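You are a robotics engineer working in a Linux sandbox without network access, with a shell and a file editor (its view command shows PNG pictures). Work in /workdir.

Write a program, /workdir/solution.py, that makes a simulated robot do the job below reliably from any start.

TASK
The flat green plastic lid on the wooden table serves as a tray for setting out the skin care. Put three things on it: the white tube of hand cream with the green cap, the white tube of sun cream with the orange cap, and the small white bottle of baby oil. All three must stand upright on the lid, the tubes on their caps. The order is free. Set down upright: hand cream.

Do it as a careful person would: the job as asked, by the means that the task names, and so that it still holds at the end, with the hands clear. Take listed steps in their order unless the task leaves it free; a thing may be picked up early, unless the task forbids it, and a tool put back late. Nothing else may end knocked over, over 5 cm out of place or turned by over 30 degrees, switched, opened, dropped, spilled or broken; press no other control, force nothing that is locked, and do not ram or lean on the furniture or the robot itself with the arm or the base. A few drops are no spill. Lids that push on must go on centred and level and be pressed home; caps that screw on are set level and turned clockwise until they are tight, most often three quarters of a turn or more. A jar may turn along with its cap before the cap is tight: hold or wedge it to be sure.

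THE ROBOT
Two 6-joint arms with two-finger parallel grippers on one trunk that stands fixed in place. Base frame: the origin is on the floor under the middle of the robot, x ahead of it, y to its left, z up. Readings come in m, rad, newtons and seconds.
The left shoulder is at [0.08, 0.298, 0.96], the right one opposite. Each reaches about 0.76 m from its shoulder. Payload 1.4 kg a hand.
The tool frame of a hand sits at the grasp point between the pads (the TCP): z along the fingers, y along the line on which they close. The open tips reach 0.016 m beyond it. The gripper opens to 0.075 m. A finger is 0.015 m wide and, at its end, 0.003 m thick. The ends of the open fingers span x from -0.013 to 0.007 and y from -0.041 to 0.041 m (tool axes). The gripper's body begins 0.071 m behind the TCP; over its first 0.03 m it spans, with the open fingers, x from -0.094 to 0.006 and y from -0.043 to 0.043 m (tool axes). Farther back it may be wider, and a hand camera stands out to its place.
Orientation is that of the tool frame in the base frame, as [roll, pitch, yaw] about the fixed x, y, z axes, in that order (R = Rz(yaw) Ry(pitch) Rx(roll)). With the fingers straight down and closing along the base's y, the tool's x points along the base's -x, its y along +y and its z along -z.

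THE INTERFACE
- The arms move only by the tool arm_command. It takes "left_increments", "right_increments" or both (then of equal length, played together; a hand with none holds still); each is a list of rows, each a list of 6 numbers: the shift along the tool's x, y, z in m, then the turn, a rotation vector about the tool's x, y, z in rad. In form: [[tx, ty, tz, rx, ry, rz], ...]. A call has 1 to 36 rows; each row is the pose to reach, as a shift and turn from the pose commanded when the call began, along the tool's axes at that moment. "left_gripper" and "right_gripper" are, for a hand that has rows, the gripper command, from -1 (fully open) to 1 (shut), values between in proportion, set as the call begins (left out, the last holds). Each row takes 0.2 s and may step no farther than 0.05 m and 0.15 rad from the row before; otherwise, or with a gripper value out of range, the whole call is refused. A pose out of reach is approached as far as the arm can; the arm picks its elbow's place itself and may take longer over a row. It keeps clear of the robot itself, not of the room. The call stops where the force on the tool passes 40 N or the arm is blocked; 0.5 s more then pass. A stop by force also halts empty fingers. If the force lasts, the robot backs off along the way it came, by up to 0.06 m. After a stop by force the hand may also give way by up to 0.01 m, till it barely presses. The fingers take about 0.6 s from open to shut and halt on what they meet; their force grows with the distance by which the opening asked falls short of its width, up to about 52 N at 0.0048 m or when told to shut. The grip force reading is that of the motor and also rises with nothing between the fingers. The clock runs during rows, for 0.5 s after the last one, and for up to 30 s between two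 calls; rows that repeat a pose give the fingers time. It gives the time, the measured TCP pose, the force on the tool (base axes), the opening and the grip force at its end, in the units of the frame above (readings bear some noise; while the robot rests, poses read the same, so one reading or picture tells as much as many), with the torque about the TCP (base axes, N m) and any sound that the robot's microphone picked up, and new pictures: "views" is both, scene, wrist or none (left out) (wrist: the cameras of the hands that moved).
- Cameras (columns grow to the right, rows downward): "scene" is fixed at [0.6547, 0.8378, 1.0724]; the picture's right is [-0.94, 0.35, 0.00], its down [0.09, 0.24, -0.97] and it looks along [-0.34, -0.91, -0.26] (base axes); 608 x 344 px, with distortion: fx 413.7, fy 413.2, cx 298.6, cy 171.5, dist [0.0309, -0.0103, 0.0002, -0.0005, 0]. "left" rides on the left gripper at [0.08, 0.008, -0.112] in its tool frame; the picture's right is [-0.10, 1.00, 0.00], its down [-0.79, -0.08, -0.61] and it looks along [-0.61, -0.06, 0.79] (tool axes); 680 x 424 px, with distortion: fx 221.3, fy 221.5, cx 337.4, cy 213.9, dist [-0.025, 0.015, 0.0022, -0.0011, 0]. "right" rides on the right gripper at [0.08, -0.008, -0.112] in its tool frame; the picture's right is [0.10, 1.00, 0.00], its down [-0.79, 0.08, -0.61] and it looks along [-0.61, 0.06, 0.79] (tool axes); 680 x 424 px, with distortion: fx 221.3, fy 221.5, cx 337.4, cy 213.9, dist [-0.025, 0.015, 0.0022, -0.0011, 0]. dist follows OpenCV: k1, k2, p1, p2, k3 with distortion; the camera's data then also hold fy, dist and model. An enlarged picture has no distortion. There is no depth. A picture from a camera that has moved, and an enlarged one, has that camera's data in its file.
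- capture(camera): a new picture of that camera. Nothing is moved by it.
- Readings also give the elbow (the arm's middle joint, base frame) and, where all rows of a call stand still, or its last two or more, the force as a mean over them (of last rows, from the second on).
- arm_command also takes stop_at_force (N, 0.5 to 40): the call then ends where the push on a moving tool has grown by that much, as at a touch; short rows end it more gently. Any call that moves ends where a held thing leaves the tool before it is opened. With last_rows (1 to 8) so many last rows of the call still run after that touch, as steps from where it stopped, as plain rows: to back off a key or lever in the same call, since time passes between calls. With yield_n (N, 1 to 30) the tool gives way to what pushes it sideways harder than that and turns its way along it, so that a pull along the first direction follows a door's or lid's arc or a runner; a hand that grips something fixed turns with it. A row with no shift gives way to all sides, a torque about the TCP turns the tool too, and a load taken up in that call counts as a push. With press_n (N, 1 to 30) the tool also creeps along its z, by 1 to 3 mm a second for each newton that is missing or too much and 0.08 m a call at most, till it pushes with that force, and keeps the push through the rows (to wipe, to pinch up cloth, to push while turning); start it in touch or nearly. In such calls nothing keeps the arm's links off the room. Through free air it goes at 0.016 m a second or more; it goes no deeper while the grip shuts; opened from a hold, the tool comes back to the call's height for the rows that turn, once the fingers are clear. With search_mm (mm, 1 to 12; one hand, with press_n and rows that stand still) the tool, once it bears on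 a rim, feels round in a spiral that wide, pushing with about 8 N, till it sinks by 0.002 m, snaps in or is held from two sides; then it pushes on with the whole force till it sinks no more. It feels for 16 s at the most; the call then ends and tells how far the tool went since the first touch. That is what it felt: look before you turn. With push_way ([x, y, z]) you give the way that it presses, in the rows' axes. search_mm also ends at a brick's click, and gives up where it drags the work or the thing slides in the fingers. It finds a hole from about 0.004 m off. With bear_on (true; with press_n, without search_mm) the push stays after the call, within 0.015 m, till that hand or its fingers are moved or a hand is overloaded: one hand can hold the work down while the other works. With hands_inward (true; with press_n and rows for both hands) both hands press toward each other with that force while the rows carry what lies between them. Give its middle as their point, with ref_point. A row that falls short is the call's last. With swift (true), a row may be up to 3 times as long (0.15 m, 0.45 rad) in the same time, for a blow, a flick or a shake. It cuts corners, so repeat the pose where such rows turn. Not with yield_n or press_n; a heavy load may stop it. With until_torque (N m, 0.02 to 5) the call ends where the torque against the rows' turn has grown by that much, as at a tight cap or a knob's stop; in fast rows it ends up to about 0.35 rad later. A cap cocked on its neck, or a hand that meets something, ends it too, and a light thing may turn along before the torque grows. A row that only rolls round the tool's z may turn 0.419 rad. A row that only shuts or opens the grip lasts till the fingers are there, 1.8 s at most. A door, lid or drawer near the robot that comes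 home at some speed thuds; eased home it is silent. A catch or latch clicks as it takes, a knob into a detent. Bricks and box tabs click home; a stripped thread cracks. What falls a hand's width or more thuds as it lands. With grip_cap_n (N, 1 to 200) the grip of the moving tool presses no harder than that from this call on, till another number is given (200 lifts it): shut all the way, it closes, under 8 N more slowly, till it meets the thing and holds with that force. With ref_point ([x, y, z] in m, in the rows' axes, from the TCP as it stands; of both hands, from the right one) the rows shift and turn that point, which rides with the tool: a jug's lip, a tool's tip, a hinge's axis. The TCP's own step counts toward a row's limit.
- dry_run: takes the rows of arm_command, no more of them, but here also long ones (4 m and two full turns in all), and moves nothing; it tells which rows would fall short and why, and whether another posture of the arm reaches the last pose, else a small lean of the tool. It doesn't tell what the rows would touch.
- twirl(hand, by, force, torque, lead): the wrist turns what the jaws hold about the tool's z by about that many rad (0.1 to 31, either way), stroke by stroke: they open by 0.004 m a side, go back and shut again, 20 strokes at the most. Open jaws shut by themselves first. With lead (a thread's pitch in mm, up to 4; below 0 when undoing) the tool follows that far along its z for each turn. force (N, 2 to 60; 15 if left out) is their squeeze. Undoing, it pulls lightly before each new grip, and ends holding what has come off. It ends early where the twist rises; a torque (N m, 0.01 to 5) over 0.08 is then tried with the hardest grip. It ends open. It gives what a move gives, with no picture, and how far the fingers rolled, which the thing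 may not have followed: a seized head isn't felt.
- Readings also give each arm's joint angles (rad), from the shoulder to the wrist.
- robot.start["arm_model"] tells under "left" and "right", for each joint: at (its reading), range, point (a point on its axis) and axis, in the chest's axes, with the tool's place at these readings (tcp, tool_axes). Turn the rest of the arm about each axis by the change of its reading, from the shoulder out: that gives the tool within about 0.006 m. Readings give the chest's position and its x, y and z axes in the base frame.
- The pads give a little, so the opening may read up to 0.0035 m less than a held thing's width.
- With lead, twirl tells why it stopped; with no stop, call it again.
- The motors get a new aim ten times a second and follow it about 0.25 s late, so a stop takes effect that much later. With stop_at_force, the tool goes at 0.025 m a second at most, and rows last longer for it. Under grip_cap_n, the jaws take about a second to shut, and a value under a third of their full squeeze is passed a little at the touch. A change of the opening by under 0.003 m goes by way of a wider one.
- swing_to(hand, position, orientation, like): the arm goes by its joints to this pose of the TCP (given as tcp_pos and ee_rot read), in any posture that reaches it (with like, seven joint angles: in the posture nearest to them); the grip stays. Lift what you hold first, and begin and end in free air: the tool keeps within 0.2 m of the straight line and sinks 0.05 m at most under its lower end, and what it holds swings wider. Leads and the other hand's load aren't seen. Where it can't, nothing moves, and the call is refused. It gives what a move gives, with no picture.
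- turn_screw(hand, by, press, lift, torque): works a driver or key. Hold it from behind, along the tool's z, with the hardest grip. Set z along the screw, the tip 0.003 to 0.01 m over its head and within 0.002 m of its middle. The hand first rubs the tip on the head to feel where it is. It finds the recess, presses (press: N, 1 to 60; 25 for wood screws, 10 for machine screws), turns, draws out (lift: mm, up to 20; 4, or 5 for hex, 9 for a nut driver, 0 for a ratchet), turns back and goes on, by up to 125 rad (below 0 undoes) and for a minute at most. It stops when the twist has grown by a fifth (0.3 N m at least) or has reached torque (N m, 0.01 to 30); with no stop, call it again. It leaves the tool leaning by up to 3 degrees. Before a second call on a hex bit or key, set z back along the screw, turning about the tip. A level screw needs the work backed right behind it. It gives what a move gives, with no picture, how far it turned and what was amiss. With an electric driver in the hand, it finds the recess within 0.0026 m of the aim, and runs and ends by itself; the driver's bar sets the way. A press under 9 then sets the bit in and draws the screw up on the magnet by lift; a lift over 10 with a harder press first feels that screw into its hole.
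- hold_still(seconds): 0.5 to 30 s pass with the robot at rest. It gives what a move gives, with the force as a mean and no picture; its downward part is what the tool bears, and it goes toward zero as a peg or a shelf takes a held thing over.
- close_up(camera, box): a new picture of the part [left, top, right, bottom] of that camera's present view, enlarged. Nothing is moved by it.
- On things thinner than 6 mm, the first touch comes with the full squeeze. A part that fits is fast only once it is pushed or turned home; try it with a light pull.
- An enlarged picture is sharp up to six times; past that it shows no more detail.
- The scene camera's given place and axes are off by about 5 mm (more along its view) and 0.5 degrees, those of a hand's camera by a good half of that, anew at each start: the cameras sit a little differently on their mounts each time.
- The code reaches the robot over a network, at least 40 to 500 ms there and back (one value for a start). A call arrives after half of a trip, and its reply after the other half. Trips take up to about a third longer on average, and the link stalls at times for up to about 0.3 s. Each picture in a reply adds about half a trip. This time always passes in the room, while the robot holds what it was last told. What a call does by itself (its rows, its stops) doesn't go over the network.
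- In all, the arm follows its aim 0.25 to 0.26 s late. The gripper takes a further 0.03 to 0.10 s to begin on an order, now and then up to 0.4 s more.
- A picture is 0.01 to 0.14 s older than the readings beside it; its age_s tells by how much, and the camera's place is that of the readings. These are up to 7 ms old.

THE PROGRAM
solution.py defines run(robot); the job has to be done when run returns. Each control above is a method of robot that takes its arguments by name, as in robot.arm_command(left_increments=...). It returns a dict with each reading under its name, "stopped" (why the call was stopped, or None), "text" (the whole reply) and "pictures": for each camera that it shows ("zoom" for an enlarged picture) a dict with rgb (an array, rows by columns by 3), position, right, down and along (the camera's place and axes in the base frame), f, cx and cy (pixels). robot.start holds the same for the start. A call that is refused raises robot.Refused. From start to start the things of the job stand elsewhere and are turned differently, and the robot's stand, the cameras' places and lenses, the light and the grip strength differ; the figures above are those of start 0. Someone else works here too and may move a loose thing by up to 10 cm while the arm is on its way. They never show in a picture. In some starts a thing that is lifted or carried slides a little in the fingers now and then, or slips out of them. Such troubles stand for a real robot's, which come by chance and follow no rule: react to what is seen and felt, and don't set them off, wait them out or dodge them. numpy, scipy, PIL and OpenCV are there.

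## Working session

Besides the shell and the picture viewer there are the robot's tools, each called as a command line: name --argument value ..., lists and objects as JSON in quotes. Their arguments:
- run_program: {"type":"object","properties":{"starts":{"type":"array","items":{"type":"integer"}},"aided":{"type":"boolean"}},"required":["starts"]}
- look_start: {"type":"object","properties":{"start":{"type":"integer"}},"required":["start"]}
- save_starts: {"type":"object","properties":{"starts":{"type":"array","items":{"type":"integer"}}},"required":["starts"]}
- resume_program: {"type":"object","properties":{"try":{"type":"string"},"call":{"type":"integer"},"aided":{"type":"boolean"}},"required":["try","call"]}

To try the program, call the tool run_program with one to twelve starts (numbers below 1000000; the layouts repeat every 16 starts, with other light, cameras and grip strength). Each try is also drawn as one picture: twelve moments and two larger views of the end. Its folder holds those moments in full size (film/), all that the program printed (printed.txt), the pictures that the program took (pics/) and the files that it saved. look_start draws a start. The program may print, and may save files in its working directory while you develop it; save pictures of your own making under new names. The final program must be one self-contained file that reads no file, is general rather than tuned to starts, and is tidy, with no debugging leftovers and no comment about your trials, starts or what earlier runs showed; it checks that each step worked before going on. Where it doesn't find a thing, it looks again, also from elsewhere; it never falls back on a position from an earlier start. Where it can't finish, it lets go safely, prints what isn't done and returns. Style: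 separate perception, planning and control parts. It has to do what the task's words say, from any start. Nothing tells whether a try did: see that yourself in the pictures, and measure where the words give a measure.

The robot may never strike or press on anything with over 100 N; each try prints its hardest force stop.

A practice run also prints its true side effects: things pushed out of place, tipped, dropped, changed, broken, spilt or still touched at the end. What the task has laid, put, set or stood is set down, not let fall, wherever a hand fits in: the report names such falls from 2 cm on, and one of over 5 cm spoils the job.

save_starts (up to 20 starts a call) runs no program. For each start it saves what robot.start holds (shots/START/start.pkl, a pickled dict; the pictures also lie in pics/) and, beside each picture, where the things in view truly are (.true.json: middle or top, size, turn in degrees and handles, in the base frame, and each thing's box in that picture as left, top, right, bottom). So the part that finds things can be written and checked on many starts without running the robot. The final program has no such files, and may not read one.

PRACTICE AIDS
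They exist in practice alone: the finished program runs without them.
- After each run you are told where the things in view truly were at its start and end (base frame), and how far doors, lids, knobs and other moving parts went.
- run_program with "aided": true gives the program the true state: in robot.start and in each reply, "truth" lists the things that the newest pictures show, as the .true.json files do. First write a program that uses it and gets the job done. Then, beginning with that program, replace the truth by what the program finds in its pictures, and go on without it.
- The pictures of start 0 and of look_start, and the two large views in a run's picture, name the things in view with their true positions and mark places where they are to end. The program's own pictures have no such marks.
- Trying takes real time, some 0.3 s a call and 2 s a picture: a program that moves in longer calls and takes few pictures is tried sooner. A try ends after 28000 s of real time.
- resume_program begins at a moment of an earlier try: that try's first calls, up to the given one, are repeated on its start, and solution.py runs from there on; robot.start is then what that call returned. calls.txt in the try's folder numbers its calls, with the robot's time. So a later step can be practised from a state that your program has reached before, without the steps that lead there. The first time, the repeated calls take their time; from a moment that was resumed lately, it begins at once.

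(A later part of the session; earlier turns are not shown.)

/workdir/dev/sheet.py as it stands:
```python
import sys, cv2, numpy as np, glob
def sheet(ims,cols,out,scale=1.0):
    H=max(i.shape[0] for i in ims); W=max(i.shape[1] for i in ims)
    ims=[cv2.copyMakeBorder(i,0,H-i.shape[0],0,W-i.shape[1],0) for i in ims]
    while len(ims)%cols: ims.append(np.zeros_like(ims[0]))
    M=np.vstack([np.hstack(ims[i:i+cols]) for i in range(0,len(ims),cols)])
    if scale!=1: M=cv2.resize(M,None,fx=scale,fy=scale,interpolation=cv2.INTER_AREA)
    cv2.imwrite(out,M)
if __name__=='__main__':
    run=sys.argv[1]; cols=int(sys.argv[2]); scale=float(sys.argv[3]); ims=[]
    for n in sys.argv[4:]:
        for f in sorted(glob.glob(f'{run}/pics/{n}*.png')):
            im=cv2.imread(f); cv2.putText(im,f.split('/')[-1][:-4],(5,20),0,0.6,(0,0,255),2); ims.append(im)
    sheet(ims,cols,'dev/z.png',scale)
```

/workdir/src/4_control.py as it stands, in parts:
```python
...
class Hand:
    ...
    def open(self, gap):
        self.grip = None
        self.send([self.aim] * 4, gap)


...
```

```bash
cd /workdir; sed -n 50,95p runs/021_start70/log.txt | cut -c1-280
```

```text
 67   87.9   go l [599 238 860] az-7 t35 miss[-3.4 1.0 -1.6 -0.1 0.5 0.0] bias[2 -1 3] gap23.2
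 68   88.9   go l [599 238 860] az-7 t35 miss[-1.8 0.5 -2.1 -0.2 0.4 -0.0] bias[3 -2 4] gap23.2
 70   88.9 look left side1/0.93/0.9 tray=1 d[-1 1 -1 -0 0 1] | baby 0.89/1.0 e[-1 -0] || held q0.98 z19 lean0.5 hold[-2 1 87] t35 TRUE z14 tilt1
 71   91.5   go l [595 241 846] az-6 t35 miss[9.1 -0.9 10.4 0.1 -2.5 0.1] bias[3 -2 4] gap23.2
 71   91.5 == let_go
 72   93.2    TRUTH moved sun cream tube [0.61, 0.234, 0.837] -> [0.605, 0.234, 0.835] 168.0 0
 73   96.0   go l [555 245 906] az-6 t38 miss[2.4 -0.5 0.5 0.1 -0.4 0.3] bias[2 -1 3] gap68.0
 75   96.0 look left side1/0.96/0.8 tray=1 d[1 0 1 -0 -0 -0] | sun  0.91/1.0 e[-1 1]6 | baby 0.97/1.0 e[-2 -0]
 76   98.7   go l [540 247 950] az-6 t35 miss[1.9 -0.4 2.2 0.0 -0.7 0.1] bias[1 -1 2] gap68.0
 76   98.7 == reach_for hand cream left out(0.05, 0.05) gap0.068
 78  103.5   go l [405 54 950] az-108 t35 miss[2.8 -0.5 2.5 0.1 -0.4 0.0] bias[-0 -1 1] gap68.0
 80  103.5 look left side1/0.97/0.9 tray=0 d[2 7 6 0 -2 -0] | hand 0.98/1.0 e[-2 -4]-2
 81  106.4   go l [400 38 895] az-108 t35 miss[-0.9 0.2 0.2 0.0 -0.2 -0.2] bias[0 -1 1] gap68.0
 83  106.4 look left side1/0.97/0.9 tray=0 d[-4 -4 -3 -0 -0 -0] | hand 0.99/1.0 e[-0 -2]-2
 84  109.6   go l [386 -8 845] az-108 t35 miss[3.0 -1.6 5.8 -0.4 -0.4 -0.0] bias[-1 -0 -2] gap68.0
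 85  110.8   go l [386 -8 845] az-108 t35 miss[4.7 -2.0 5.1 -0.7 -1.0 0.1] bias[-4 1 -5] gap68.0
 86  111.7   go l [386 -8 845] az-108 t35 miss[3.1 0.1 4.6 -0.2 -0.8 0.2] bias[-5 1 -7] gap68.0
 88  111.7 look left side1/0.96/0.8 tray=0 d[-2 -4 0 -0 -0 -0] | hand 0.93/1.0 e[1 0]-2
 89  114.1   go l [388 -6 845] az-108 t35 miss[1.7 -4.0 4.6 -0.7 -0.8 -0.2] bias[-6 3 -9] gap68.0
 90  115.1   go l [388 -6 845] az-108 t35 miss[2.5 -2.6 4.7 -0.7 -1.0 -0.1] bias[-8 4 -11] gap68.0
 91  116.2   go l [388 -6 845] az-108 t35 miss[2.0 -2.2 4.4 -0.7 -0.6 -0.2] bias[-9 5 -14] gap68.1
 93  116.2 look left side1/0.97/0.8 tray=0 d[-0 -1 1 0 0 0] | hand 0.93/1.0 e[0 0]-2
 94  118.2   go l [388 -5 845] az-108 t35 miss[4.9 -3.5 4.6 -0.8 -1.2 -0.0] bias[-11 7 -16] gap68.3
 95  119.2   go l [388 -5 845] az-108 t35 miss[5.4 -1.1 4.0 -0.6 -1.0 -0.1] bias[-14 8 -18] gap68.3
 96  120.2   go l [388 -5 845] az-108 t35 miss[3.6 -1.6 4.1 -0.5 -1.0 0.3] bias[-15 9 -20] gap68.4
 98  120.2 look left side1/0.97/0.8 tray=0 d[0 0 -2 0 -0 -0] | hand 0.88/1.0 e[-2 -2]2
 98  120.2 == take
 99  125.2   shut -> 0.0256
101  128.4   go l [382 -0 885] az-107 t35 miss[-14.3 8.9 -21.5 3.2 3.2 -0.1] bias[-8 4 -9] gap24.8
102  129.6   go l [382 -0 885] az-107 t35 miss[-7.6 4.9 -11.9 1.3 1.7 0.1] bias[-4 1 -3] gap24.8
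103  130.6   go l [382 -0 885] az-107 t35 miss[-4.9 2.7 -6.9 0.9 1.2 0.1] bias[-1 -0 0] gap24.8
103  130.6 == carry
105  130.6 look left side1/0.96/0.8 tray=0 d[0 0 0 0 0 0] || held q0.64 z30 lean0.7 hold[8 3 97] t35 TRUE z31 tilt7
106  132.7   go l [376 4 887] az-107 t35 miss[-4.4 3.4 -5.7 0.7 0.6 -0.1] bias[1 -2 3] gap24.8
107  133.9   go l [376 4 887] az-107 t35 miss[-1.1 0.5 0.6 -0.0 -0.0 -0.3] bias[2 -2 3] gap24.8
115  144.6   go l [590 133 887] az-17 t35 miss[-0.7 -1.0 -1.1 -0.3 0.4 0.0] bias[2 -2 3] gap24.8
117  144.6 look left side1/0.93/0.8 tray=1 d[-5 1 -3 -2 -0 -0] | sun  0.99/0.9 e[-2 2]1 || held q0.72 z35 lean2.1 hold[10 3 98] t35 TRUE z45 tilt8
117  144.6 == set_down
118  147.1   go l [588 134 871] az-17 t35 miss[-0.1 0.8 -0.3 -0.0 0.4 0.3] bias[2 -2 3] gap24.8
120  147.1 look left side1/0.93/0.8 tray=1 d[-0 1 -0 -0 0 0] | sun  1.04/1.0 e[-3 2]1 || held q0.72 z20 lean0.5 hold[10 3 98] t35 TRUE z31 tilt8
121  150.3   go l [586 136 857] az-17 t35 miss[-0.5 0.7 -2.2 0.0 -0.0 0.1] bias[2 -2 3] gap24.8
122  151.4   go l [586 136 852] az-17 t35 miss[-0.4 0.8 2.8 0.0 -0.3 0.1] bias[2 -2 3] gap24.8
123  152.6   go l [586 136 847] az-17 t35 miss[0.9 0.6 7.8 -0.1 -0.6 0.1] bias[2 -2 3] gap24.8
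123  152.6 == let_go
124  154.2    TRUTH moved hand cream tube [0.586, 0.129, 0.838] -> [0.591, 0.138, 0.837] 165.0 8
125  157.0    TRUTH moved hand cream tube [0.591, 0.138, 0.837] -> [0.596, 0.13, 0.835] 165.0 0
```

run_program --starts '[74,75,76,77,78,79,80,81]' --aided true

```text
start 74: the program ran to its end; ended at 242 s after 164 calls; force stops 0; side effects: none; picture: runs/022_start74/film.png
truly, at the start (base frame, m): hand cream tube middle [0.456, -0.26, 0.822], turned -60.0 degrees; green box lid middle [0.6, 0.02, 0.759], turned -90.0 degrees; sun cream tube middle [0.413, 0.003, 0.822], turned -178.0 degrees; baby oil bottle middle [0.393, 0.104, 0.818], turned -17.0 degrees; lid middle [0.393, 0.104, 0.879], turned -17.0 degrees
truly, at the end (base frame, m): hand cream tube middle [0.605, -0.081, 0.835], turned 17.0 degrees; green box lid middle [0.6, 0.02, 0.759], turned -90.0 degrees; sun cream tube middle [0.591, 0.031, 0.835], turned 37.0 degrees; baby oil bottle middle [0.605, 0.125, 0.832], turned -4.0 degrees; lid middle [0.605, 0.125, 0.893], turned -4.0 degrees
truly, parts that move: clamp light button slides from 0 (shut) to 3 (open) mm: -0 at the start, -0 to -0 on the way, -0 at the end

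start 75: the program ran to its end; ended at 386 s after 241 calls; force stops 0; side effects: none; picture: runs/022_start75/film.png
truly, at the start (base frame, m): hand cream tube middle [0.549, -0.281, 0.822], turned -66.0 degrees; green box lid middle [0.7, 0.051, 0.759], turned -90.0 degrees; sun cream tube middle [0.478, -0.026, 0.822], turned 179.0 degrees; baby oil bottle middle [0.462, 0.056, 0.818], turned 79.0 degrees; lid middle [0.462, 0.056, 0.879], turned 79.0 degrees
truly, at the end (base frame, m): hand cream tube middle [0.635, -0.053, 0.835], turned 22.0 degrees; green box lid middle [0.705, 0.05, 0.759], turned -90.0 degrees; sun cream tube middle [0.675, 0.157, 0.835], turned 78.0 degrees; baby oil bottle middle [0.638, 0.05, 0.832], turned 78.0 degrees
truly, parts that move: clamp light button slides from 0 (shut) to 3 (open) mm: -0 at the start, -0 to -0 on the way, -0 at the end
Trying again: the left hand fell short: stopped in row 4 (left hand): the held thing left the tool; the commanded pose is now the measured one.

start 76: the program ran to its end; ended at 441 s after 211 calls; force stops 0; side effects: hand cream tipped; picture: runs/022_start76/film.png
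truly, at the start (base frame, m): hand cream tube middle [0.507, -0.125, 0.822], turned 118.0 degrees; green box lid middle [0.691, 0.12, 0.759], turned -90.0 degrees; sun cream tube middle [0.504, 0.052, 0.822], turned 7.0 degrees; baby oil bottle middle [0.489, 0.3, 0.818], turned 76.0 degrees; lid middle [0.489, 0.3, 0.879], turned 76.0 degrees
truly, at the end (base frame, m): hand cream tube middle [0.504, 0.206, 0.765], turned -179.0 degrees; green box lid middle [0.691, 0.12, 0.759], turned -90.0 degrees; sun cream tube middle [0.65, 0.034, 0.835], turned -21.0 degrees; baby oil bottle middle [0.674, 0.224, 0.832], turned 68.0 degrees; lid middle [0.674, 0.224, 0.893], turned 68.0 degrees
Trying again: the hand cream or its neighbours aren't as they were.
Trying again: the hand cream isn't seen where it should be.
Trying again: the left hand can't reach the hand cream this way.
Trying again: the left hand can't reach the hand cream this way.
Trying again: the left hand can't reach the hand cream this way.
Trying again: the left hand can't reach the hand cream this way.
Trying again: the left hand can't reach the hand cream this way.
Trying again: the left hand can't reach the hand cream this way.
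Trying again: the left hand can't reach the hand cream this way.
Not done: the hand cream doesn't stand on the tray.

start 77: the program ran to its end; ended at 315 s after 173 calls; force stops 0; side effects: hand cream tipped; picture: runs/022_start77/film.png
truly, at the start (base frame, m): hand cream tube middle [0.461, -0.151, 0.822], turned -38.0 degrees; green box lid middle [0.65, 0.098, 0.759], turned -90.0 degrees; sun cream tube middle [0.477, -0.014, 0.822], turned 116.0 degrees; baby oil bottle middle [0.458, 0.098, 0.818], turned -6.0 degrees; lid middle [0.458, 0.098, 0.879], turned -6.0 degrees
truly, at the end (base frame, m): hand cream tube middle [0.453, -0.15, 0.765], turned 0.0 degrees; green box lid middle [0.65, 0.098, 0.759], turned -90.0 degrees; sun cream tube middle [0.632, 0.096, 0.835], turned 162.0 degrees; baby oil bottle middle [0.645, 0.206, 0.832], turned 25.0 degrees; lid middle [0.645, 0.206, 0.893], turned 25.0 degrees
truly, parts that move: clamp light button slides from 0 (shut) to 3 (open) mm: -0 at the start, -0 to -0 on the way, -0 at the end
Trying again: the right hand can't reach the hand cream this way.
Trying again: the right hand can't reach the hand cream this way.
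Trying again: the right hand can't reach the hand cream this way.
Trying again: the right hand can't reach the hand cream this way.
Trying again: the right hand can't reach the hand cream this way.
Trying again: the right hand can't reach the hand cream this way.
Trying again: the right hand can't reach the hand cream this way.
Trying again: the right hand can't reach the hand cream this way.
Trying again: the right hand can't reach the hand cream this way.
Not done: the hand cream doesn't stand on the tray.

start 78: the program ran to its end; ended at 420 s after 242 calls; force stops 0; side effects: none; picture: runs/022_start78/film.png
truly, at the start (base frame, m): hand cream tube middle [0.46, -0.147, 0.822], turned -5.0 degrees; green box lid middle [0.65, 0.02, 0.759], turned -90.0 degrees; sun cream tube middle [0.443, 0.036, 0.822], turned 49.0 degrees; baby oil bottle middle [0.448, 0.163, 0.818], turned 154.0 degrees; lid middle [0.448, 0.163, 0.879], turned 154.0 degrees
truly, at the end (base frame, m): hand cream tube middle [0.611, -0.081, 0.835], turned 21.0 degrees; green box lid middle [0.65, 0.02, 0.759], turned -90.0 degrees; sun cream tube middle [0.657, 0.019, 0.835], turned 83.0 degrees; baby oil bottle middle [0.651, 0.127, 0.832], turned 153.0 degrees
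truly, parts that move: clamp light button slides from 0 (shut) to 3 (open) mm: -0 at the start, -0 to -0 on the way, -0 at the end
Trying again: the sun cream isn't seen where it should be.

start 79: the program ran to its end; ended at 271 s after 177 calls; force stops 0; side effects: cream tube tipped; picture: runs/022_start79/film.png
truly, at the start (base frame, m): hand cream tube middle [0.46, -0.052, 0.822], turned 82.0 degrees; green box lid middle [0.65, 0.108, 0.759], turned -90.0 degrees; sun cream tube middle [0.425, 0.032, 0.822], turned -143.0 degrees; baby oil bottle middle [0.435, 0.205, 0.818], turned 69.0 degrees; lid middle [0.435, 0.205, 0.879], turned 69.0 degrees; clamp light button middle [0.303, 0.573, 0.846], slid to -0.0 (shut 0.0, open 0.003)
truly, at the end (base frame, m): hand cream tube middle [0.606, 0.006, 0.835], turned 36.0 degrees; green box lid middle [0.65, 0.108, 0.759], turned -90.0 degrees; sun cream tube middle [0.431, 0.137, 0.765], turned -9.0 degrees; baby oil bottle middle [0.65, 0.213, 0.832], turned 73.0 degrees; lid middle [0.65, 0.213, 0.893], turned 73.0 degrees
truly, parts that move: clamp light button slides from 0 (shut) to 3 (open) mm: -0 at the start, -0 to -0 on the way, -0 at the end
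Trying again: the left hand can't reach the sun cream this way.
Trying again: the left hand can't reach the sun cream this way.
Trying again: the left hand can't reach the sun cream this way.
Trying again: the left hand can't reach the sun cream this way.
Trying again: the left hand can't reach the sun cream this way.
Trying again: the left hand can't reach the sun cream this way.
Trying again: the left hand can't reach the sun cream this way.
Trying again: the left hand can't reach the sun cream this way.
Trying again: the left hand can't reach the sun cream this way.
Not done: the sun cream doesn't stand on the tray.

start 80: the program ran to its end; ended at 499 s after 279 calls; force stops 0; side effects: none; picture: runs/022_start80/film.png
truly, at the start (base frame, m): hand cream tube middle [0.489, -0.029, 0.822], turned -13.0 degrees; green box lid middle [0.6, 0.228, 0.759], turned -90.0 degrees; sun cream tube middle [0.358, 0.105, 0.822], turned 57.0 degrees; baby oil bottle middle [0.346, 0.356, 0.818], turned -167.0 degrees; lid middle [0.346, 0.356, 0.879], turned -167.0 degrees; clamp light button middle [0.253, 0.573, 0.846], slid to -0.0 (shut 0.0, open 0.003)
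truly, at the end (base frame, m): hand cream tube middle [0.601, 0.122, 0.835], turned -21.0 degrees; green box lid middle [0.601, 0.228, 0.759], turned -90.0 degrees; sun cream tube middle [0.565, 0.226, 0.835], turned -2.0 degrees; baby oil bottle middle [0.583, 0.337, 0.832], turned 168.0 degrees; clamp light button middle [0.253, 0.573, 0.846], slid to -0.0 (shut 0.0, open 0.003); lid middle [0.583, 0.337, 0.893], turned 168.0 degrees
truly, parts that move: clamp light button slides from 0 (shut) to 3 (open) mm: -0 at the start, -0 to -0 on the way, -0 at the end
Trying again: no way to a free spot for the baby oil.
Trying again: the left hand can't reach the baby oil this way.
Trying again: the left hand can't reach the baby oil this way.
Trying again: the baby oil isn't seen in the hand.
Trying again: the baby oil isn't seen where it should be.

start 81: the program ran to its end; ended at 321 s after 182 calls; force stops 0; side effects: hand cream tipped; picture: runs/022_start81/film.png
truly, at the start (base frame, m): hand cream tube middle [0.539, -0.168, 0.822], turned 155.0 degrees; green box lid middle [0.65, 0.133, 0.759], turned -90.0 degrees; sun cream tube middle [0.459, 0.127, 0.822], turned 167.0 degrees; baby oil bottle middle [0.388, 0.264, 0.818], turned -134.0 degrees; lid middle [0.388, 0.264, 0.879], turned -134.0 degrees; clamp light button middle [0.303, 0.523, 0.846], slid to -0.0 (shut 0.0, open 0.003)
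truly, at the end (base frame, m): hand cream tube middle [0.477, 0.177, 0.765], turned 1.0 degrees; green box lid middle [0.65, 0.133, 0.759], turned -90.0 degrees; sun cream tube middle [0.629, 0.131, 0.835], turned 162.0 degrees; baby oil bottle middle [0.631, 0.238, 0.832], turned -143.0 degrees; clamp light button middle [0.303, 0.523, 0.846], slid to -0.0 (shut 0.0, open 0.003); lid middle [0.631, 0.238, 0.893], turned -143.0 degrees
truly, parts that move: clamp light button slides from 0 (shut) to 3 (open) mm: -0 at the start, -0 to -0 on the way, -0 at the end
Trying again: the left hand can't reach the hand cream this way.
Trying again: the left hand can't reach the hand cream this way.
Trying again: the left hand can't reach the hand cream this way.
Trying again: the left hand can't reach the hand cream this way.
Trying again: the left hand can't reach the hand cream this way.
Trying again: the left hand can't reach the hand cream this way.
Trying again: the left hand can't reach the hand cream this way.
Trying again: the left hand can't reach the hand cream this way.
Trying again: the left hand can't reach the hand cream this way.
Not done: the hand cream doesn't stand on the tray.
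```

```bash
cd /workdir; for s in 76 77 79 81; do echo == $s; grep -nE "TIP|TOPPLED|SETBACK|!!|reach_for" runs/022_start$s/log.txt | cut -c1-420 | head -24; done
```

```text
== 76
11:  8   16.3 == reach_for hand cream left out(0.05, 0.05) gap0.068
30: 39   62.2 TIP hand cream heading 38.40126751996886 from -0.1565 1
34: 44   73.4 TOPPLED {'name': 'hand cream tube', 'centre': [0.543, 0.222, 0.769], 'size': [0.062, 0.04, 0.14], 'yaw': 161.0, 'tilt': 94, 'foot_top_z': [0.735, 0.803]}
43: 53  114.3 == reach_for baby oil left out(0.05, 0.05) gap0.075
70: 95  216.1 == reach_for hand cream left out(0.05, 0.05) gap0.075
73: 99  222.4 SETBACK the hand cream or its neighbours aren't as they were
74: 99  222.4 == reach_for hand cream left out(0.05, 0.05) gap0.075
85:113  245.8    !! arm_command stopped in row 3 (left hand): the held thing left the tool; the commanded pose is now the measured one []
86:113  245.8 SETBACK the left hand fell short: stopped in row 3 (left hand): the held thing left the tool; the commanded pose is now the measured one
88:114  247.5 SETBACK what the left hand holds has slid in its fingers
93:118  252.4 SETBACK the hand cream isn't seen where it should be
102:127  304.8 == reach_for hand cream left out(0.05, 0.05) gap0.075
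129:161  359.3 == reach_for hand cream left out(0.05, 0.05) gap0.075
130:162  359.3    !! dry_run None ['left hand would fall short: row 2, 3, 4 (row 2: joint 6 at its end (1 is at the shoulder); short by 0.034 m and 2.077 rad; another posture of the arm reaches the last pose)']
131:162  359.3 SETBACK the left hand can't reach the hand cream this way
132:162  359.3 == reach_for hand cream left out(0.05, 0.05) gap0.075
133:163  359.3    !! dry_run None ['left hand would fall short: row 2, 3, 4 (row 2: joint 6 at its end (1 is at the shoulder); short by 0.034 m and 2.077 rad; another posture of the arm reaches the last pose)']
134:163  359.3 SETBACK the left hand can't reach the hand cream this way
135:163  359.3 == reach_for hand cream left out(0.05, 0.05) gap0.075
136:164  359.3    !! dry_run None ['left hand would fall short: row 2, 3, 4 (row 2: joint 6 at its end (1 is at the shoulder); short by 0.034 m and 2.077 rad; another posture of the arm reaches the last pose)']
137:164  359.3 SETBACK the left hand can't reach the hand cream this way
138:164  359.3 == reach_for hand cream left out(0.05, 0.05) gap0.075
139:165  359.3    !! dry_run None ['left hand would fall short: row 2, 3, 4 (row 2: joint 6 at its end (1 is at the shoulder); short by 0.034 m and 2.077 rad; another posture of the arm reaches the last pose)']
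140:165  359.3 SETBACK the left hand can't reach the hand cream this way
== 77
11:  8   14.1 == reach_for baby oil left out(0.05, 0.05) gap0.075
38: 46   73.9 == reach_for sun cream left out(0.05, 0.05) gap0.068
63: 81  126.5 == reach_for hand cream left out(0.05, 0.05) gap0.068
80:107  162.3 TIP hand cream heading -116.32364725917255 from -0.0715 3
85:112  174.1 TOPPLED {'name': 'hand cream tube', 'centre': [0.57, -0.117, 0.772], 'size': [0.062, 0.04, 0.14], 'yaw': 1.0, 'tilt': 106, 'foot_top_z': [0.734, 0.811]}
93:120  234.4 == reach_for hand cream right out(0.05, 0.05) gap0.075
120:155  292.9 == reach_for hand cream right out(0.05, 0.05) gap0.075
121:156  292.9    !! dry_run None ['right hand would fall short: row 2, 3, 4 (row 2: joint 6 at its end (1 is at the shoulder); short by 0.026 m and 1.99 rad; another posture of the arm reaches the last pose)']
122:156  292.9 SETBACK the right hand can't reach the hand cream this way
123:156  292.9 == reach_for hand cream right out(0.05, 0.05) gap0.075
124:157  292.9    !! dry_run None ['right hand would fall short: row 2, 3, 4 (row 2: joint 6 at its end (1 is at the shoulder); short by 0.026 m and 1.99 rad; another posture of the arm reaches the last pose)']
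125:157  292.9 SETBACK the right hand can't reach the hand cream this way
126:157  292.9 == reach_for hand cream right out(0.05, 0.05) gap0.075
127:158  292.9    !! dry_run None ['right hand would fall short: row 2, 3, 4 (row 2: joint 6 at its end (1 is at the shoulder); short by 0.026 m and 1.99 rad; another posture of the arm reaches the last pose)']
128:158  292.9 SETBACK the right hand can't reach the hand cream this way
129:158  292.9 == reach_for hand cream right out(0.05, 0.05) gap0.075
130:159  292.9    !! dry_run None ['right hand would fall short: row 2, 3, 4 (row 2: joint 6 at its end (1 is at the shoulder); short by 0.026 m and 1.99 rad; another posture of the arm reaches the last pose)']
131:159  292.9 SETBACK the right hand can't reach the hand cream this way
132:159  292.9 == reach_for hand cream right out(0.05, 0.05) gap0.075
133:160  292.9    !! dry_run None ['right hand would fall short: row 2, 3, 4 (row 2: joint 6 at its end (1 is at the shoulder); short by 0.026 m and 1.99 rad; another posture of the arm reaches the last pose)']
134:160  292.9 SETBACK the right hand can't reach the hand cream this way
135:160  292.9 == reach_for hand cream right out(0.05, 0.05) gap0.075
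136:161  292.9    !! dry_run None ['right hand would fall short: row 2, 3, 4 (row 2: joint 6 at its end (1 is at the shoulder); short by 0.026 m and 1.99 rad; another posture of the arm reaches the last pose)']
137:161  292.9 SETBACK the right hand can't reach the hand cream this way
== 79
10:  7   12.0 == reach_for baby oil left out(0.05, 0.05) gap0.075
40: 48   63.4 == reach_for sun cream left out(0.05, 0.05) gap0.068
54: 70   89.0 TIP sun cream heading 160.86873114479505 from -0.10149999999999999 1
58: 75   99.4 TOPPLED {'name': 'sun cream tube', 'centre': [0.419, 0.102, 0.765], 'size': [0.062, 0.04, 0.14], 'yaw': 83.0, 'tilt': 99, 'foot_top_z': [0.734, 0.795]}
67: 84  139.0 == reach_for sun cream left out(0.05, 0.05) gap0.075
96:125  193.1 == reach_for sun cream left out(0.05, 0.05) gap0.075
97:126  193.1    !! dry_run None ['left hand would fall short: row 2, 3, 4 (row 2: joint 6 at its end (1 is at the shoulder); short by 0.018 m and 2.182 rad; another posture of the arm reaches the last pose)']
98:126  193.1 SETBACK the left hand can't reach the sun cream this way
99:126  193.1 == reach_for sun cream left out(0.05, 0.05) gap0.075
100:127  193.1    !! dry_run None ['left hand would fall short: row 2, 3, 4 (row 2: joint 6 at its end (1 is at the shoulder); short by 0.018 m and 2.182 rad; another posture of the arm reaches the last pose)']
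101:127  193.1 SETBACK the left hand can't reach the sun cream this way
102:127  193.1 == reach_for sun cream left out(0.05, 0.05) gap0.075
103:128  193.1    !! dry_run None ['left hand would fall short: row 2, 3, 4 (row 2: joint 6 at its end (1 is at the shoulder); short by 0.018 m and 2.182 rad; another posture of the arm reaches the last pose)']
104:128  193.1 SETBACK the left hand can't reach the sun cream this way
105:128  193.1 == reach_for sun cream left out(0.05, 0.05) gap0.075
106:129  193.1    !! dry_run None ['left hand would fall short: row 2, 3, 4 (row 2: joint 6 at its end (1 is at the shoulder); short by 0.018 m and 2.182 rad; another posture of the arm reaches the last pose)']
107:129  193.1 SETBACK the left hand can't reach the sun cream this way
108:129  193.1 == reach_for sun cream left out(0.05, 0.05) gap0.075
109:130  193.1    !! dry_run None ['left hand would fall short: row 2, 3, 4 (row 2: joint 6 at its end (1 is at the shoulder); short by 0.018 m and 2.182 rad; another posture of the arm reaches the last pose)']
110:130  193.1 SETBACK the left hand can't reach the sun cream this way
111:130  193.1 == reach_for sun cream left out(0.05, 0.05) gap0.075
112:131  193.1    !! dry_run None ['left hand would fall short: row 2, 3, 4 (row 2: joint 6 at its end (1 is at the shoulder); short by 0.018 m and 2.182 rad; another posture of the arm reaches the last pose)']
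113:131  193.1 SETBACK the left hand can't reach the sun cream this way
114:131  193.1 == reach_for sun cream left out(0.05, 0.05) gap0.075
== 81
11:  8   15.4 == reach_for baby oil left out(0.05, 0.05) gap0.075
36: 45   74.8 == reach_for sun cream left out(0.05, 0.05) gap0.068
62: 80  130.7 == reach_for hand cream right out(0.05, 0.05) gap0.068
80:109  175.0 TIP hand cream heading 99.11175765775677 from -0.1915 5
84:114  187.0 TOPPLED {'name': 'hand cream tube', 'centre': [0.494, 0.13, 0.765], 'size': [0.062, 0.04, 0.14], 'yaw': 14.0, 'tilt': 99, 'foot_top_z': [0.734, 0.795]}
94:124  228.8 == reach_for hand cream left out(0.05, 0.05) gap0.075
126:165  301.2 == reach_for hand cream left out(0.05, 0.05) gap0.075
127:166  301.2    !! dry_run None ['left hand would fall short: row 2, 3, 4 (row 2: joint 6 at its end (1 is at the shoulder); short by 0.021 m and 2.059 rad; another posture of the arm reaches the last pose)']
128:166  301.2 SETBACK the left hand can't reach the hand cream this way
129:166  301.2 == reach_for hand cream left out(0.05, 0.05) gap0.075
130:167  301.2    !! dry_run None ['left hand would fall short: row 2, 3, 4 (row 2: joint 6 at its end (1 is at the shoulder); short by 0.021 m and 2.059 rad; another posture of the arm reaches the last pose)']
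131:167  301.2 SETBACK the left hand can't reach the hand cream this way
132:167  301.2 == reach_for hand cream left out(0.05, 0.05) gap0.075
133:168  301.2    !! dry_run None ['left hand would fall short: row 2, 3, 4 (row 2: joint 6 at its end (1 is at the shoulder); short by 0.021 m and 2.059 rad; another posture of the arm reaches the last pose)']
134:168  301.2 SETBACK the left hand can't reach the hand cream this way
135:168  301.2 == reach_for hand cream left out(0.05, 0.05) gap0.075
136:169  301.2    !! dry_run None ['left hand would fall short: row 2, 3, 4 (row 2: joint 6 at its end (1 is at the shoulder); short by 0.021 m and 2.059 rad; another posture of the arm reaches the last pose)']
137:169  301.2 SETBACK the left hand can't reach the hand cream this way
138:169  301.2 == reach_for hand cream left out(0.05, 0.05) gap0.075
139:170  301.2    !! dry_run None ['left hand would fall short: row 2, 3, 4 (row 2: joint 6 at its end (1 is at the shoulder); short by 0.021 m and 2.059 rad; another posture of the arm reaches the last pose)']
140:170  301.2 SETBACK the left hand can't reach the hand cream this way
141:170  301.2 == reach_for hand cream left out(0.05, 0.05) gap0.075
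142:171  301.2    !! dry_run None ['left hand would fall short: row 2, 3, 4 (row 2: joint 6 at its end (1 is at the shoulder); short by 0.021 m and 2.059 rad; another posture of the arm reaches the last pose)']
143:171  301.2 SETBACK the left hand can't reach the hand cream this way
```

```bash
cd /workdir; sed -n 66,97p runs/022_start79/log.txt | cut -c1-260; grep -n "dry_run" runs/022_start79/calls.txt | head -5 | cut -c1-600; cat dev/t4.py | head -60
```

```text
 84  139.0 look right side1/0.97/0.9 tray=1 d[0 2 1 -0 0 -0] | hand 1.03/1.0 e[1 1]-2 | sun  1.14/1.0 e[-1 1]-1 LIES101/99 | baby 0.79/1.0 e[0 0]
 84  139.0 == reach_for sun cream left out(0.05, 0.05) gap0.075
 85  145.0   go r [300 -405 1040] az0 t20 miss[3.1 -0.1 1.9 -0.1 -0.1 0.3] bias[-1 -0 -0] gap75.0
 87  147.8   go l [381 106 951] az-8 t16 miss[-1.0 0.1 0.8 -0.0 -0.3 0.1] bias[-0 -1 1] gap74.6
 89  147.8 look left side1/0.97/0.9 tray=1 d[-1 2 -2 -1 -0 -0] | hand 1.09/0.9 e[3 1]-2 | sun  1.16/1.0 e[1 2]-0 LIES101/99
 90  151.3   go l [398 105 821] az-7 t16 miss[-1.8 1.7 0.7 0.0 -0.1 -0.1] bias[1 -2 0] gap74.6
 92  151.3 look left side1/0.97/0.9 tray=1 d[-2 2 -1 -0 -0 -0] | hand 0.75/0.6 e[1 0]-2 | sun  0.99/1.0 e[1 3]-0 LIES101/99
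 93  155.1   go l [447 100 771] az-7 t16 miss[-0.3 -0.1 1.5 -0.0 0.2 -0.2] bias[1 -2 -0] gap74.6
 95  155.1 look left side1/0.98/0.9 tray=1 d[-1 1 -0 -1 -1 -0] | hand 0.77/0.7 e[3 -2]-2 | sun  0.94/0.7 e[-5 4]-0 LIES101/99
 96  157.8   go l [441 101 771] az-7 t16 miss[-2.3 1.5 -2.6 0.3 0.5 0.2] bias[2 -3 1] gap74.6
 97  159.0   go l [441 101 771] az-7 t16 miss[-4.3 1.4 -2.3 0.5 0.9 0.1] bias[4 -3 2] gap74.6
 98  160.0   go l [441 101 771] az-7 t16 miss[-1.0 -0.4 -1.8 0.1 0.0 -0.1] bias[5 -3 3] gap74.6
100  160.0 look left side1/0.97/0.9 tray=1 d[-1 2 -1 -0 -0 0] | hand 0.71/0.6 e[3 -5]-2 | sun  1.02/1.0 e[-6 4]-1 LIES101/99
100  160.0 == take
101  164.9   shut -> 0.0444
103  167.2   go l [443 101 808] az-8 t17 miss[3.5 -1.9 -0.9 0.1 0.0 -0.1] bias[3 -2 3] gap44.4
103  167.2 == carry
105  167.2 look left side1/0.97/0.9 tray=1 d[0 1 2 0 1 0] | hand 0.92/1.0 e[1 -1]-2 || held q1.12 z-20 lean99.4 hold[-0 2 48] t83 TRUE z-21 tilt99
112  177.8   go l [419 127 811] az-100 t18 miss[-0.8 0.1 -0.6 -0.2 0.0 0.4] bias[3 -2 4] gap44.4
114  177.8 look left side1/0.97/0.9 tray=1 d[9 4 -0 3 -3 -2] || held q1.12 z-24 lean97.5 hold[-1 3 48] t82 TRUE z-16 tilt94
114  177.8 == set_down
115  180.5   go l [435 127 781] az-100 t19 miss[-0.5 -0.6 1.8 -0.3 -0.1 0.1] bias[4 -2 3] gap44.4
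117  180.5 look left side1/0.97/0.9 tray=1 d[1 -0 1 0 -0 -0] || held q1.15 z-45 lean101.2 hold[-1 2 48] t82 TRUE z-38 tilt98
118  182.9   go l [435 126 767] az-100 t19 miss[6.1 -2.6 3.1 -0.4 -1.2 0.1] bias[4 -2 3] gap44.4
119  184.2   go l [435 126 762] az-100 t19 miss[2.4 -0.6 1.8 -0.2 -0.7 0.2] bias[4 -2 3] gap44.4
120  185.4   go l [435 126 757] az-100 t19 miss[2.5 -0.9 6.7 -0.2 -0.8 0.2] bias[4 -2 3] gap44.4
120  185.4 == let_go
122  189.7   go l [446 175 814] az-100 t19 miss[3.5 -1.5 2.7 -0.2 -0.6 -0.3] bias[2 -1 2] gap74.8
124  189.7 look left side1/0.97/0.9 tray=1 d[-4 3 6 1 1 1] | hand 0.00/0.4 ? e[1 -1]-2 | sun  1.10/1.0 e[2 15]-1 LIES101/99
125  193.1   go l [449 190 952] az-100 t19 miss[2.6 -1.8 0.2 -0.0 -0.4 0.2] bias[1 -0 1] gap74.8
125  193.1 == reach_for sun cream left out(0.05, 0.05) gap0.075
126  193.1    !! dry_run None ['left hand would fall short: row 2, 3, 4 (row 2: joint 6 at its end (1 is at the shoulder); short by 0.018 m and 2.182 rad; another posture of the arm reaches the last pose)']
9:9 15.9 s dry_run
49:49 63.9 s dry_run
86:86 145.1 s dry_run
126:126 193.2 s dry_run
127:127 193.3 s dry_run
# t4.py seed n : offline planner on random lying poses
exec(open('/workdir/dev/load.py').read())
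from multiprocessing import Pool
def case(k):
    rng=np.random.default_rng(k); d,S=shot(k%16); arms={Arm(d,h):rd(d,h) for h in ('left','right')}
    for p in S.poses.values(): S.widen_table(p.p)
    for _ in range(rng.integers(3)):
        g=plan_move(S,[t for t in S.poses if not S.stands_on_tray(t)],arms,[]); S.poses[g.thing]=plan_spot(S,g,g.goal(g))[1]
    g=plan_move(S,[t for t in S.poses if not S.stands_on_tray(t)],arms,[]); th=g.thing; a,b=S.poses[th].p,plan_spot(S,g,g.goal(g))[1].p
    for _ in range(100):
        yaw=rng.uniform(0,6.3); p=S.resting(th,a+(b-a)*rng.choice([0,rng.random(),rng.random(),1])+0.085*level_way(yaw-np.pi/2),yaw,FLAT+(th.is_tube and k%3==0))
        if (S.tray.inv()@p.place)[0]>-0.26 and room(S.others(th),p,(th.skin,0.0))>0.002: break
    S.poses[th]=p; line=f'{k:3d} {th.name[:4]} at{np.round(p.place[:2],2).tolist()} x\'{(S.tray.inv()@p.place)[0]:.2f} dir{heading(p.R[:,2])/DEG:4.0f} l{p.lean/DEG:.0f}'; t0=time.time(); ok=0; n=0
    for _ in range(6):
        if not S.poses[th].lies: ok=1; break
        g=plan_move(S,[t for t in S.poses if not S.stands_on_tray(t)],arms,[])
        if g is None: line+=' NONE'; break
        p=S.poses[g.thing]; H=p@g.hold; tr=np.isfinite(g.arm.strain(swept([arms[g.arm]]+plan_travel(g.arm,arms[g.arm],g.path(p)[2])))).all()
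        g.hold=gripped(p,H,g.thing); p=H@g.hold.inv()
        c,spot=plan_spot(S,g,g.goal(g)); cc,path=plan_carry(S,g,p,spot)
        if path is None: line+=' NOPATH'; break
        if g.thing is th:
            n+=1; line+=f' | {"lay" if spot.lies else "UP"} {g.arm.side[0]} h{g.hold.p[2]*1000:.0f} t{np.arctan2(-H.R[2,0],-H.R[2,2])/DEG:.0f} az{wrap(azimuth_of(H))/DEG:.0f} b{np.arcsin(H.R[2,1])/DEG:.0f} c{c:.1f}/{cc:.1f}'+('' if tr else ' TRAVEL')
        else: line+=' | other'
        S.poses[g.thing]=spot; g.way_out=plan_exit(S,g,spot)[1]; arms[g.arm]=g.path(spot)[2]
    return ok,n,line+f' {time.time()-t0:.0f}s'
if __name__=='__main__':
    with Pool(2) as p: R=p.map(case,range(int(sys.argv[1]),int(sys.argv[2])),1)
    for r in R:
        if len(sys.argv)<4 or not r[0] or 'TRAVEL' in r[2]: print(r[2])
    print('ok',sum(r[0] for r in R),len(R),'direct',sum(r[0] and r[1]==1 for r in R))
```

```bash
cd /workdir; cat dev/fs.py; ls runs/021_start70/pics | head -80 | tr '\n' ' '; sed -n 83,106p runs/021_start70/calls.txt | cut -c1-200
```

```text
# fs.py RUN cols scale [raw] [crop=x0,y0,x1,y1] n n n  -> dev/z.png
import sys, cv2, glob
sys.path.insert(0,'/workdir/dev')
from sheet import sheet
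run,cols,scale=sys.argv[1],int(sys.argv[2]),float(sys.argv[3]); ims=[]; crop=None; raw=False
for a in sys.argv[4:]:
    if a=='raw': raw=True; continue
    if a=='fit': raw=False; continue
    if a.startswith('crop='): crop=list(map(int,a[5:].split(','))); continue
    if a.startswith('runs'): run=a; continue
    for f in (sorted(glob.glob(f'{run}/pics/{int(a):03d}_*.png')) if raw else [f'{run}/fit{int(a):03d}.jpg']):
        im=cv2.imread(f)
        if im is None: print('missing',f); continue
        if crop: im=im[crop[1]:crop[3],crop[0]:crop[2]].copy()
        if scale>1: im=cv2.resize(im,None,fx=scale,fy=scale,interpolation=cv2.INTER_CUBIC)
        if crop or raw: cv2.putText(im,a,(5,20),0,0.7,(0,255,255),2)
        ims.append(im)
sheet(ims,cols,'/workdir/dev/z.png',min(scale,1))
000_left.json 000_left.png 000_right.json 000_right.png 000_scene.json 000_scene.png 004_scene.json 004_scene.png 005_left.json 005_left.png 009_scene.json 009_scene.png 010_right.json 010_right.png 015_scene.json 015_scene.png 016_left.json 016_left.png 018_scene.json 018_scene.png 019_left.json 019_left.png 021_scene.json 021_scene.png 022_left.json 022_left.png 028_scene.json 028_scene.png 029_left.json 029_left.png 037_scene.json 037_scene.png 038_left.json 038_left.png 040_scene.json 040_scene.png 041_left.json 041_left.png 046_scene.json 046_scene.png 047_left.json 047_left.png 052_scene.json 052_scene.png 053_left.json 053_left.png 055_scene.json 055_scene.png 056_left.json 056_left.png 058_scene.json 058_scene.png 059_left.json 059_left.png 064_scene.json 064_scene.png 065_left.json 065_left.png 075_scene.json 075_scene.png 076_left.json 076_left.png 079_scene.json 079_scene.png 080_left.json 080_left.png 085_scene.json 085_scene.png 086_left.json 086_left.png 091_scene.json 091_scene.png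 092_left.json 092_left.png 094_scene.json 094_scene.png 095_left.json 095_left.png 099_scene.json 099_scene.png 83 106.8 s capture
84 109.6 s arm_command
85 110.8 s arm_command
86 111.7 s arm_command
87 111.8 s capture
88 112.1 s capture
89 114.1 s arm_command
90 115.1 s arm_command
91 116.2 s arm_command
92 116.2 s capture
93 116.5 s capture
94 118.2 s arm_command
95 119.2 s arm_command
96 120.2 s arm_command
97 120.3 s capture
98 120.5 s capture
99 125.2 s arm_command
100 126.6 s arm_command
101 128.4 s arm_command
102 129.6 s arm_command
103 130.6 s arm_command
104 130.7 s capture
105 131.0 s capture
106 132.7 s arm_command
```

```bash
cd /workdir; ls runs/021_start70/pics | tail -n +80 | tr '\n' ' '; python3 dev/fs.py runs/021_start70 2 1 88 98 105 120; python3 - <<'E'
import pickle,numpy as np
L=pickle.load(open('/workdir/runs/021_start70/looks.pkl','rb'))['log']
for i in range(80,107):
    r=L[i]
    if 'left_tcp_pos' in r: print(i,r['left_tcp_pos'],np.round(np.array(r['left_ee_rot'])*57.3,1),r['left_wrist_force'],r['left_finger_gap'],r.get('left_joint angles'),r.get('left_elbow'))
print(L[96]['text'])
print([t for t in L[88].get('truth',[])])
E
```

```text
099_scene.png 100_left.json 100_left.png 104_scene.json 104_scene.png 105_left.json 105_left.png 109_scene.json 109_scene.png 110_left.json 110_left.png 117_scene.json 117_scene.png 118_left.json 118_left.png 130_scene.json 130_scene.png 131_left.json 131_left.png 133_scene.json 133_scene.png 134_left.json 134_left.png 141_scene.json 141_scene.png 142_left.json 142_left.png 145_scene.json 145_scene.png 146_left.json 146_left.png 149_scene.json 149_scene.png 150_right.json 150_right.png 81 [0.3867, 0.0251, 0.8812] [-176.7   31.3   72.8] [0.2, -0.2, 1.8] 0.068 [0.583, 0.59, 0.0, 1.461, 0.986, 1.031, -1.274] [0.1995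, 0.2044, 1.1783]
84 [0.3814, -0.0188, 0.8397] [-176.4   31.3   73.5] [-4.3, 3.3, 1.1] 0.068 [0.672, 0.707, 0.0, 1.442, 0.834, 1.042, -1.159] [0.2113, 0.1804, 1.1609]
85 [0.3832, -0.0193, 0.8389] [-177.3   31.4   73.2] [3.1, -1.2, 5.6] 0.068 [0.672, 0.702, 0.0, 1.45, 0.815, 1.045, -1.159] [0.2099, 0.1816, 1.1633]
86 [0.3816, -0.0171, 0.8384] [-176.8   31.    73.6] [2.4, 0.1, 6.8] 0.068 [0.672, 0.7, 0.0, 1.457, 0.819, 1.051, -1.155] [0.2105, 0.1824, 1.1588]
89 [0.3836, -0.0149, 0.8382] [-177.    31.3   73.1] [-0.9, 0.1, 4.9] 0.068 [0.665, 0.702, 0.0, 1.456, 0.824, 1.045, -1.173] [0.2106, 0.1823, 1.1612]
90 [0.3844, -0.0135, 0.8383] [-177.2   31.3   73.1] [3.5, -2.1, 7.0] 0.068 [0.661, 0.698, 0.0, 1.461, 0.82, 1.045, -1.175] [0.2106, 0.1823, 1.1612]
91 [0.3838, -0.0132, 0.838] [-176.7   31.5   73.3] [-4.7, 2.3, 8.4] 0.0681 [0.66, 0.7, 0.0, 1.459, 0.826, 1.04, -1.176] [0.2084, 0.1856, 1.1639]
94 [0.3876, -0.013, 0.8378] [-177.9   31.5   72.8] [2.9, -1.4, 9.2] 0.0683 [0.656, 0.698, 0.0, 1.463, 0.81, 1.044, -1.182] [0.2084, 0.1856, 1.1639]
95 [0.3881, -0.0106, 0.8372] [-177.7   31.4   72.9] [2.4, -2.2, 9.7] 0.0683 [0.651, 0.698, 0.0, 1.466, 0.812, 1.044, -1.185] [0.2092, 0.1856, 1.1624]
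96 [0.3863, -0.0111, 0.8373] [-177.6   31.3   73.3] [3.1, 0.5, 10.1] 0.0684 [0.654, 0.693, 0.0, 1.475, 0.805, 1.047, -1.175] [0.2101, 0.1865, 1.1633]
99 [0.3793, -0.0065, 0.8382] [-175.3   30.8   75. ] [-1.7, 3.3, 9.7] 0.0256 [0.654, 0.688, 0.0, 1.478, 0.836, 1.044, -1.162] [0.2103, 0.1869, 1.1663]
100 [0.3749, -0.0035, 0.839] [-175.1   30.7   75.1] [7.8, -3.7, 1.8] 0.0256 [0.656, 0.672, 0.0, 1.503, 0.833, 1.044, -1.164] [0.2039, 0.1871, 1.1678]
101 [0.3621, 0.0046, 0.8539] [-172.9   29.2   76.1] [2.5, -0.6, -2.2] 0.0248 [0.663, 0.63, 0.0, 1.506, 0.909, 1.056, -1.157] [0.1983, 0.1921, 1.1737]
102 [0.3691, 0.0002, 0.8635] [-175.1   30.6   75.2] [-1.4, -0.3, -2.8] 0.0248 [0.658, 0.613, 0.0, 1.497, 0.895, 1.045, -1.159] [0.1966, 0.195, 1.1778]
103 [0.3719, -0.002, 0.8685] [-175.8   30.9   74.8] [-1.3, -0.2, -3.1] 0.0248 [0.658, 0.609, 0.0, 1.48, 0.902, 1.047, -1.159] [0.1966, 0.195, 1.1778]
106 [0.3663, 0.0026, 0.8716] [-175.5   30.9   74.8] [7.2, -3.7, -1.6] 0.0248 [0.656, 0.585, 0.0, 1.51, 0.906, 1.044, -1.164] [0.19, 0.2003, 1.1795]
t: 120.2
left_tcp_pos: [0.3863, -0.0111, 0.8373]
left_ee_rot: [-3.1, 0.546, 1.279]
left_wrist_force: [3.1, 0.5, 10.1]
left_torque: [0.23, -0.27, -0.04]
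left_finger_gap: 0.0684
left_gripper_force: 0.2
left_joint angles: [0.654, 0.693, 0.0, 1.475, 0.805, 1.047, -1.175]
left_elbow: [0.2101, 0.1865, 1.1633]
right_tcp_pos: [0.3005, -0.4043, 1.0513]
right_ee_rot: [3.114, 0.391, 3.117]
right_wrist_force: [-1.0, 1.1, -0.6]
right_torque: [-0.02, 0.03, -0.01]
right_finger_gap: 0.0751
right_gripper_force: 0.0
right_joint angles: [-0.463, -0.168, 0.0, 1.693, 1.269, 1.382, -0.41]
right_elbow: [0.038, -0.2878, 1.2217]
left joints allow a turn about the tool's z of: [0.873, -3.316]
chest position: [-0.0003, 0.0002, 0.96]
chest axes: [[1.0, 0.0, 0.0001], [0.0, 1.0, 0.0], [-0.0001, 0.0, 1.0]]
[{'name': 'hand cream tube', 'centre': [0.386, -0.015, 0.822], 'size': [0.062, 0.04, 0.14], 'yaw': 66.0, 'tilt': 0, 'foot_top_z': [0.752, 0.892]}, {'name': 'green box lid', 'centre': [0.6, 0.232, 0.759], 'size': [0.339, 0.243, 0.013], 'yaw': -90.0, 'tilt': 0, 'foot_top_z': [0.752, 0.765]}, {'name': 'sun cream tube', 'centre': [0.605, 0.234, 0.835], 'size': [0.062, 0.04, 0.14], 'yaw': 168.0, 'tilt': 0, 'foot_top_z': [0.765, 0.905]}, {'name': 'baby oil bottle', 'centre': [0.603, 0.336, 0.832], 'size': [0.048, 0.048, 0.133], 'yaw': -122.0, 'tilt': 0, 'foot_top_z': [0.765, 0.898]}, {'name': 'lid', 'centre': [0.603, 0.336, 0.893], 'size': [0.028, 0.028, 0.018], 'yaw': -122.0, 'tilt': 0, 'foot_top_z': [0.884, 0.902]}]
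```

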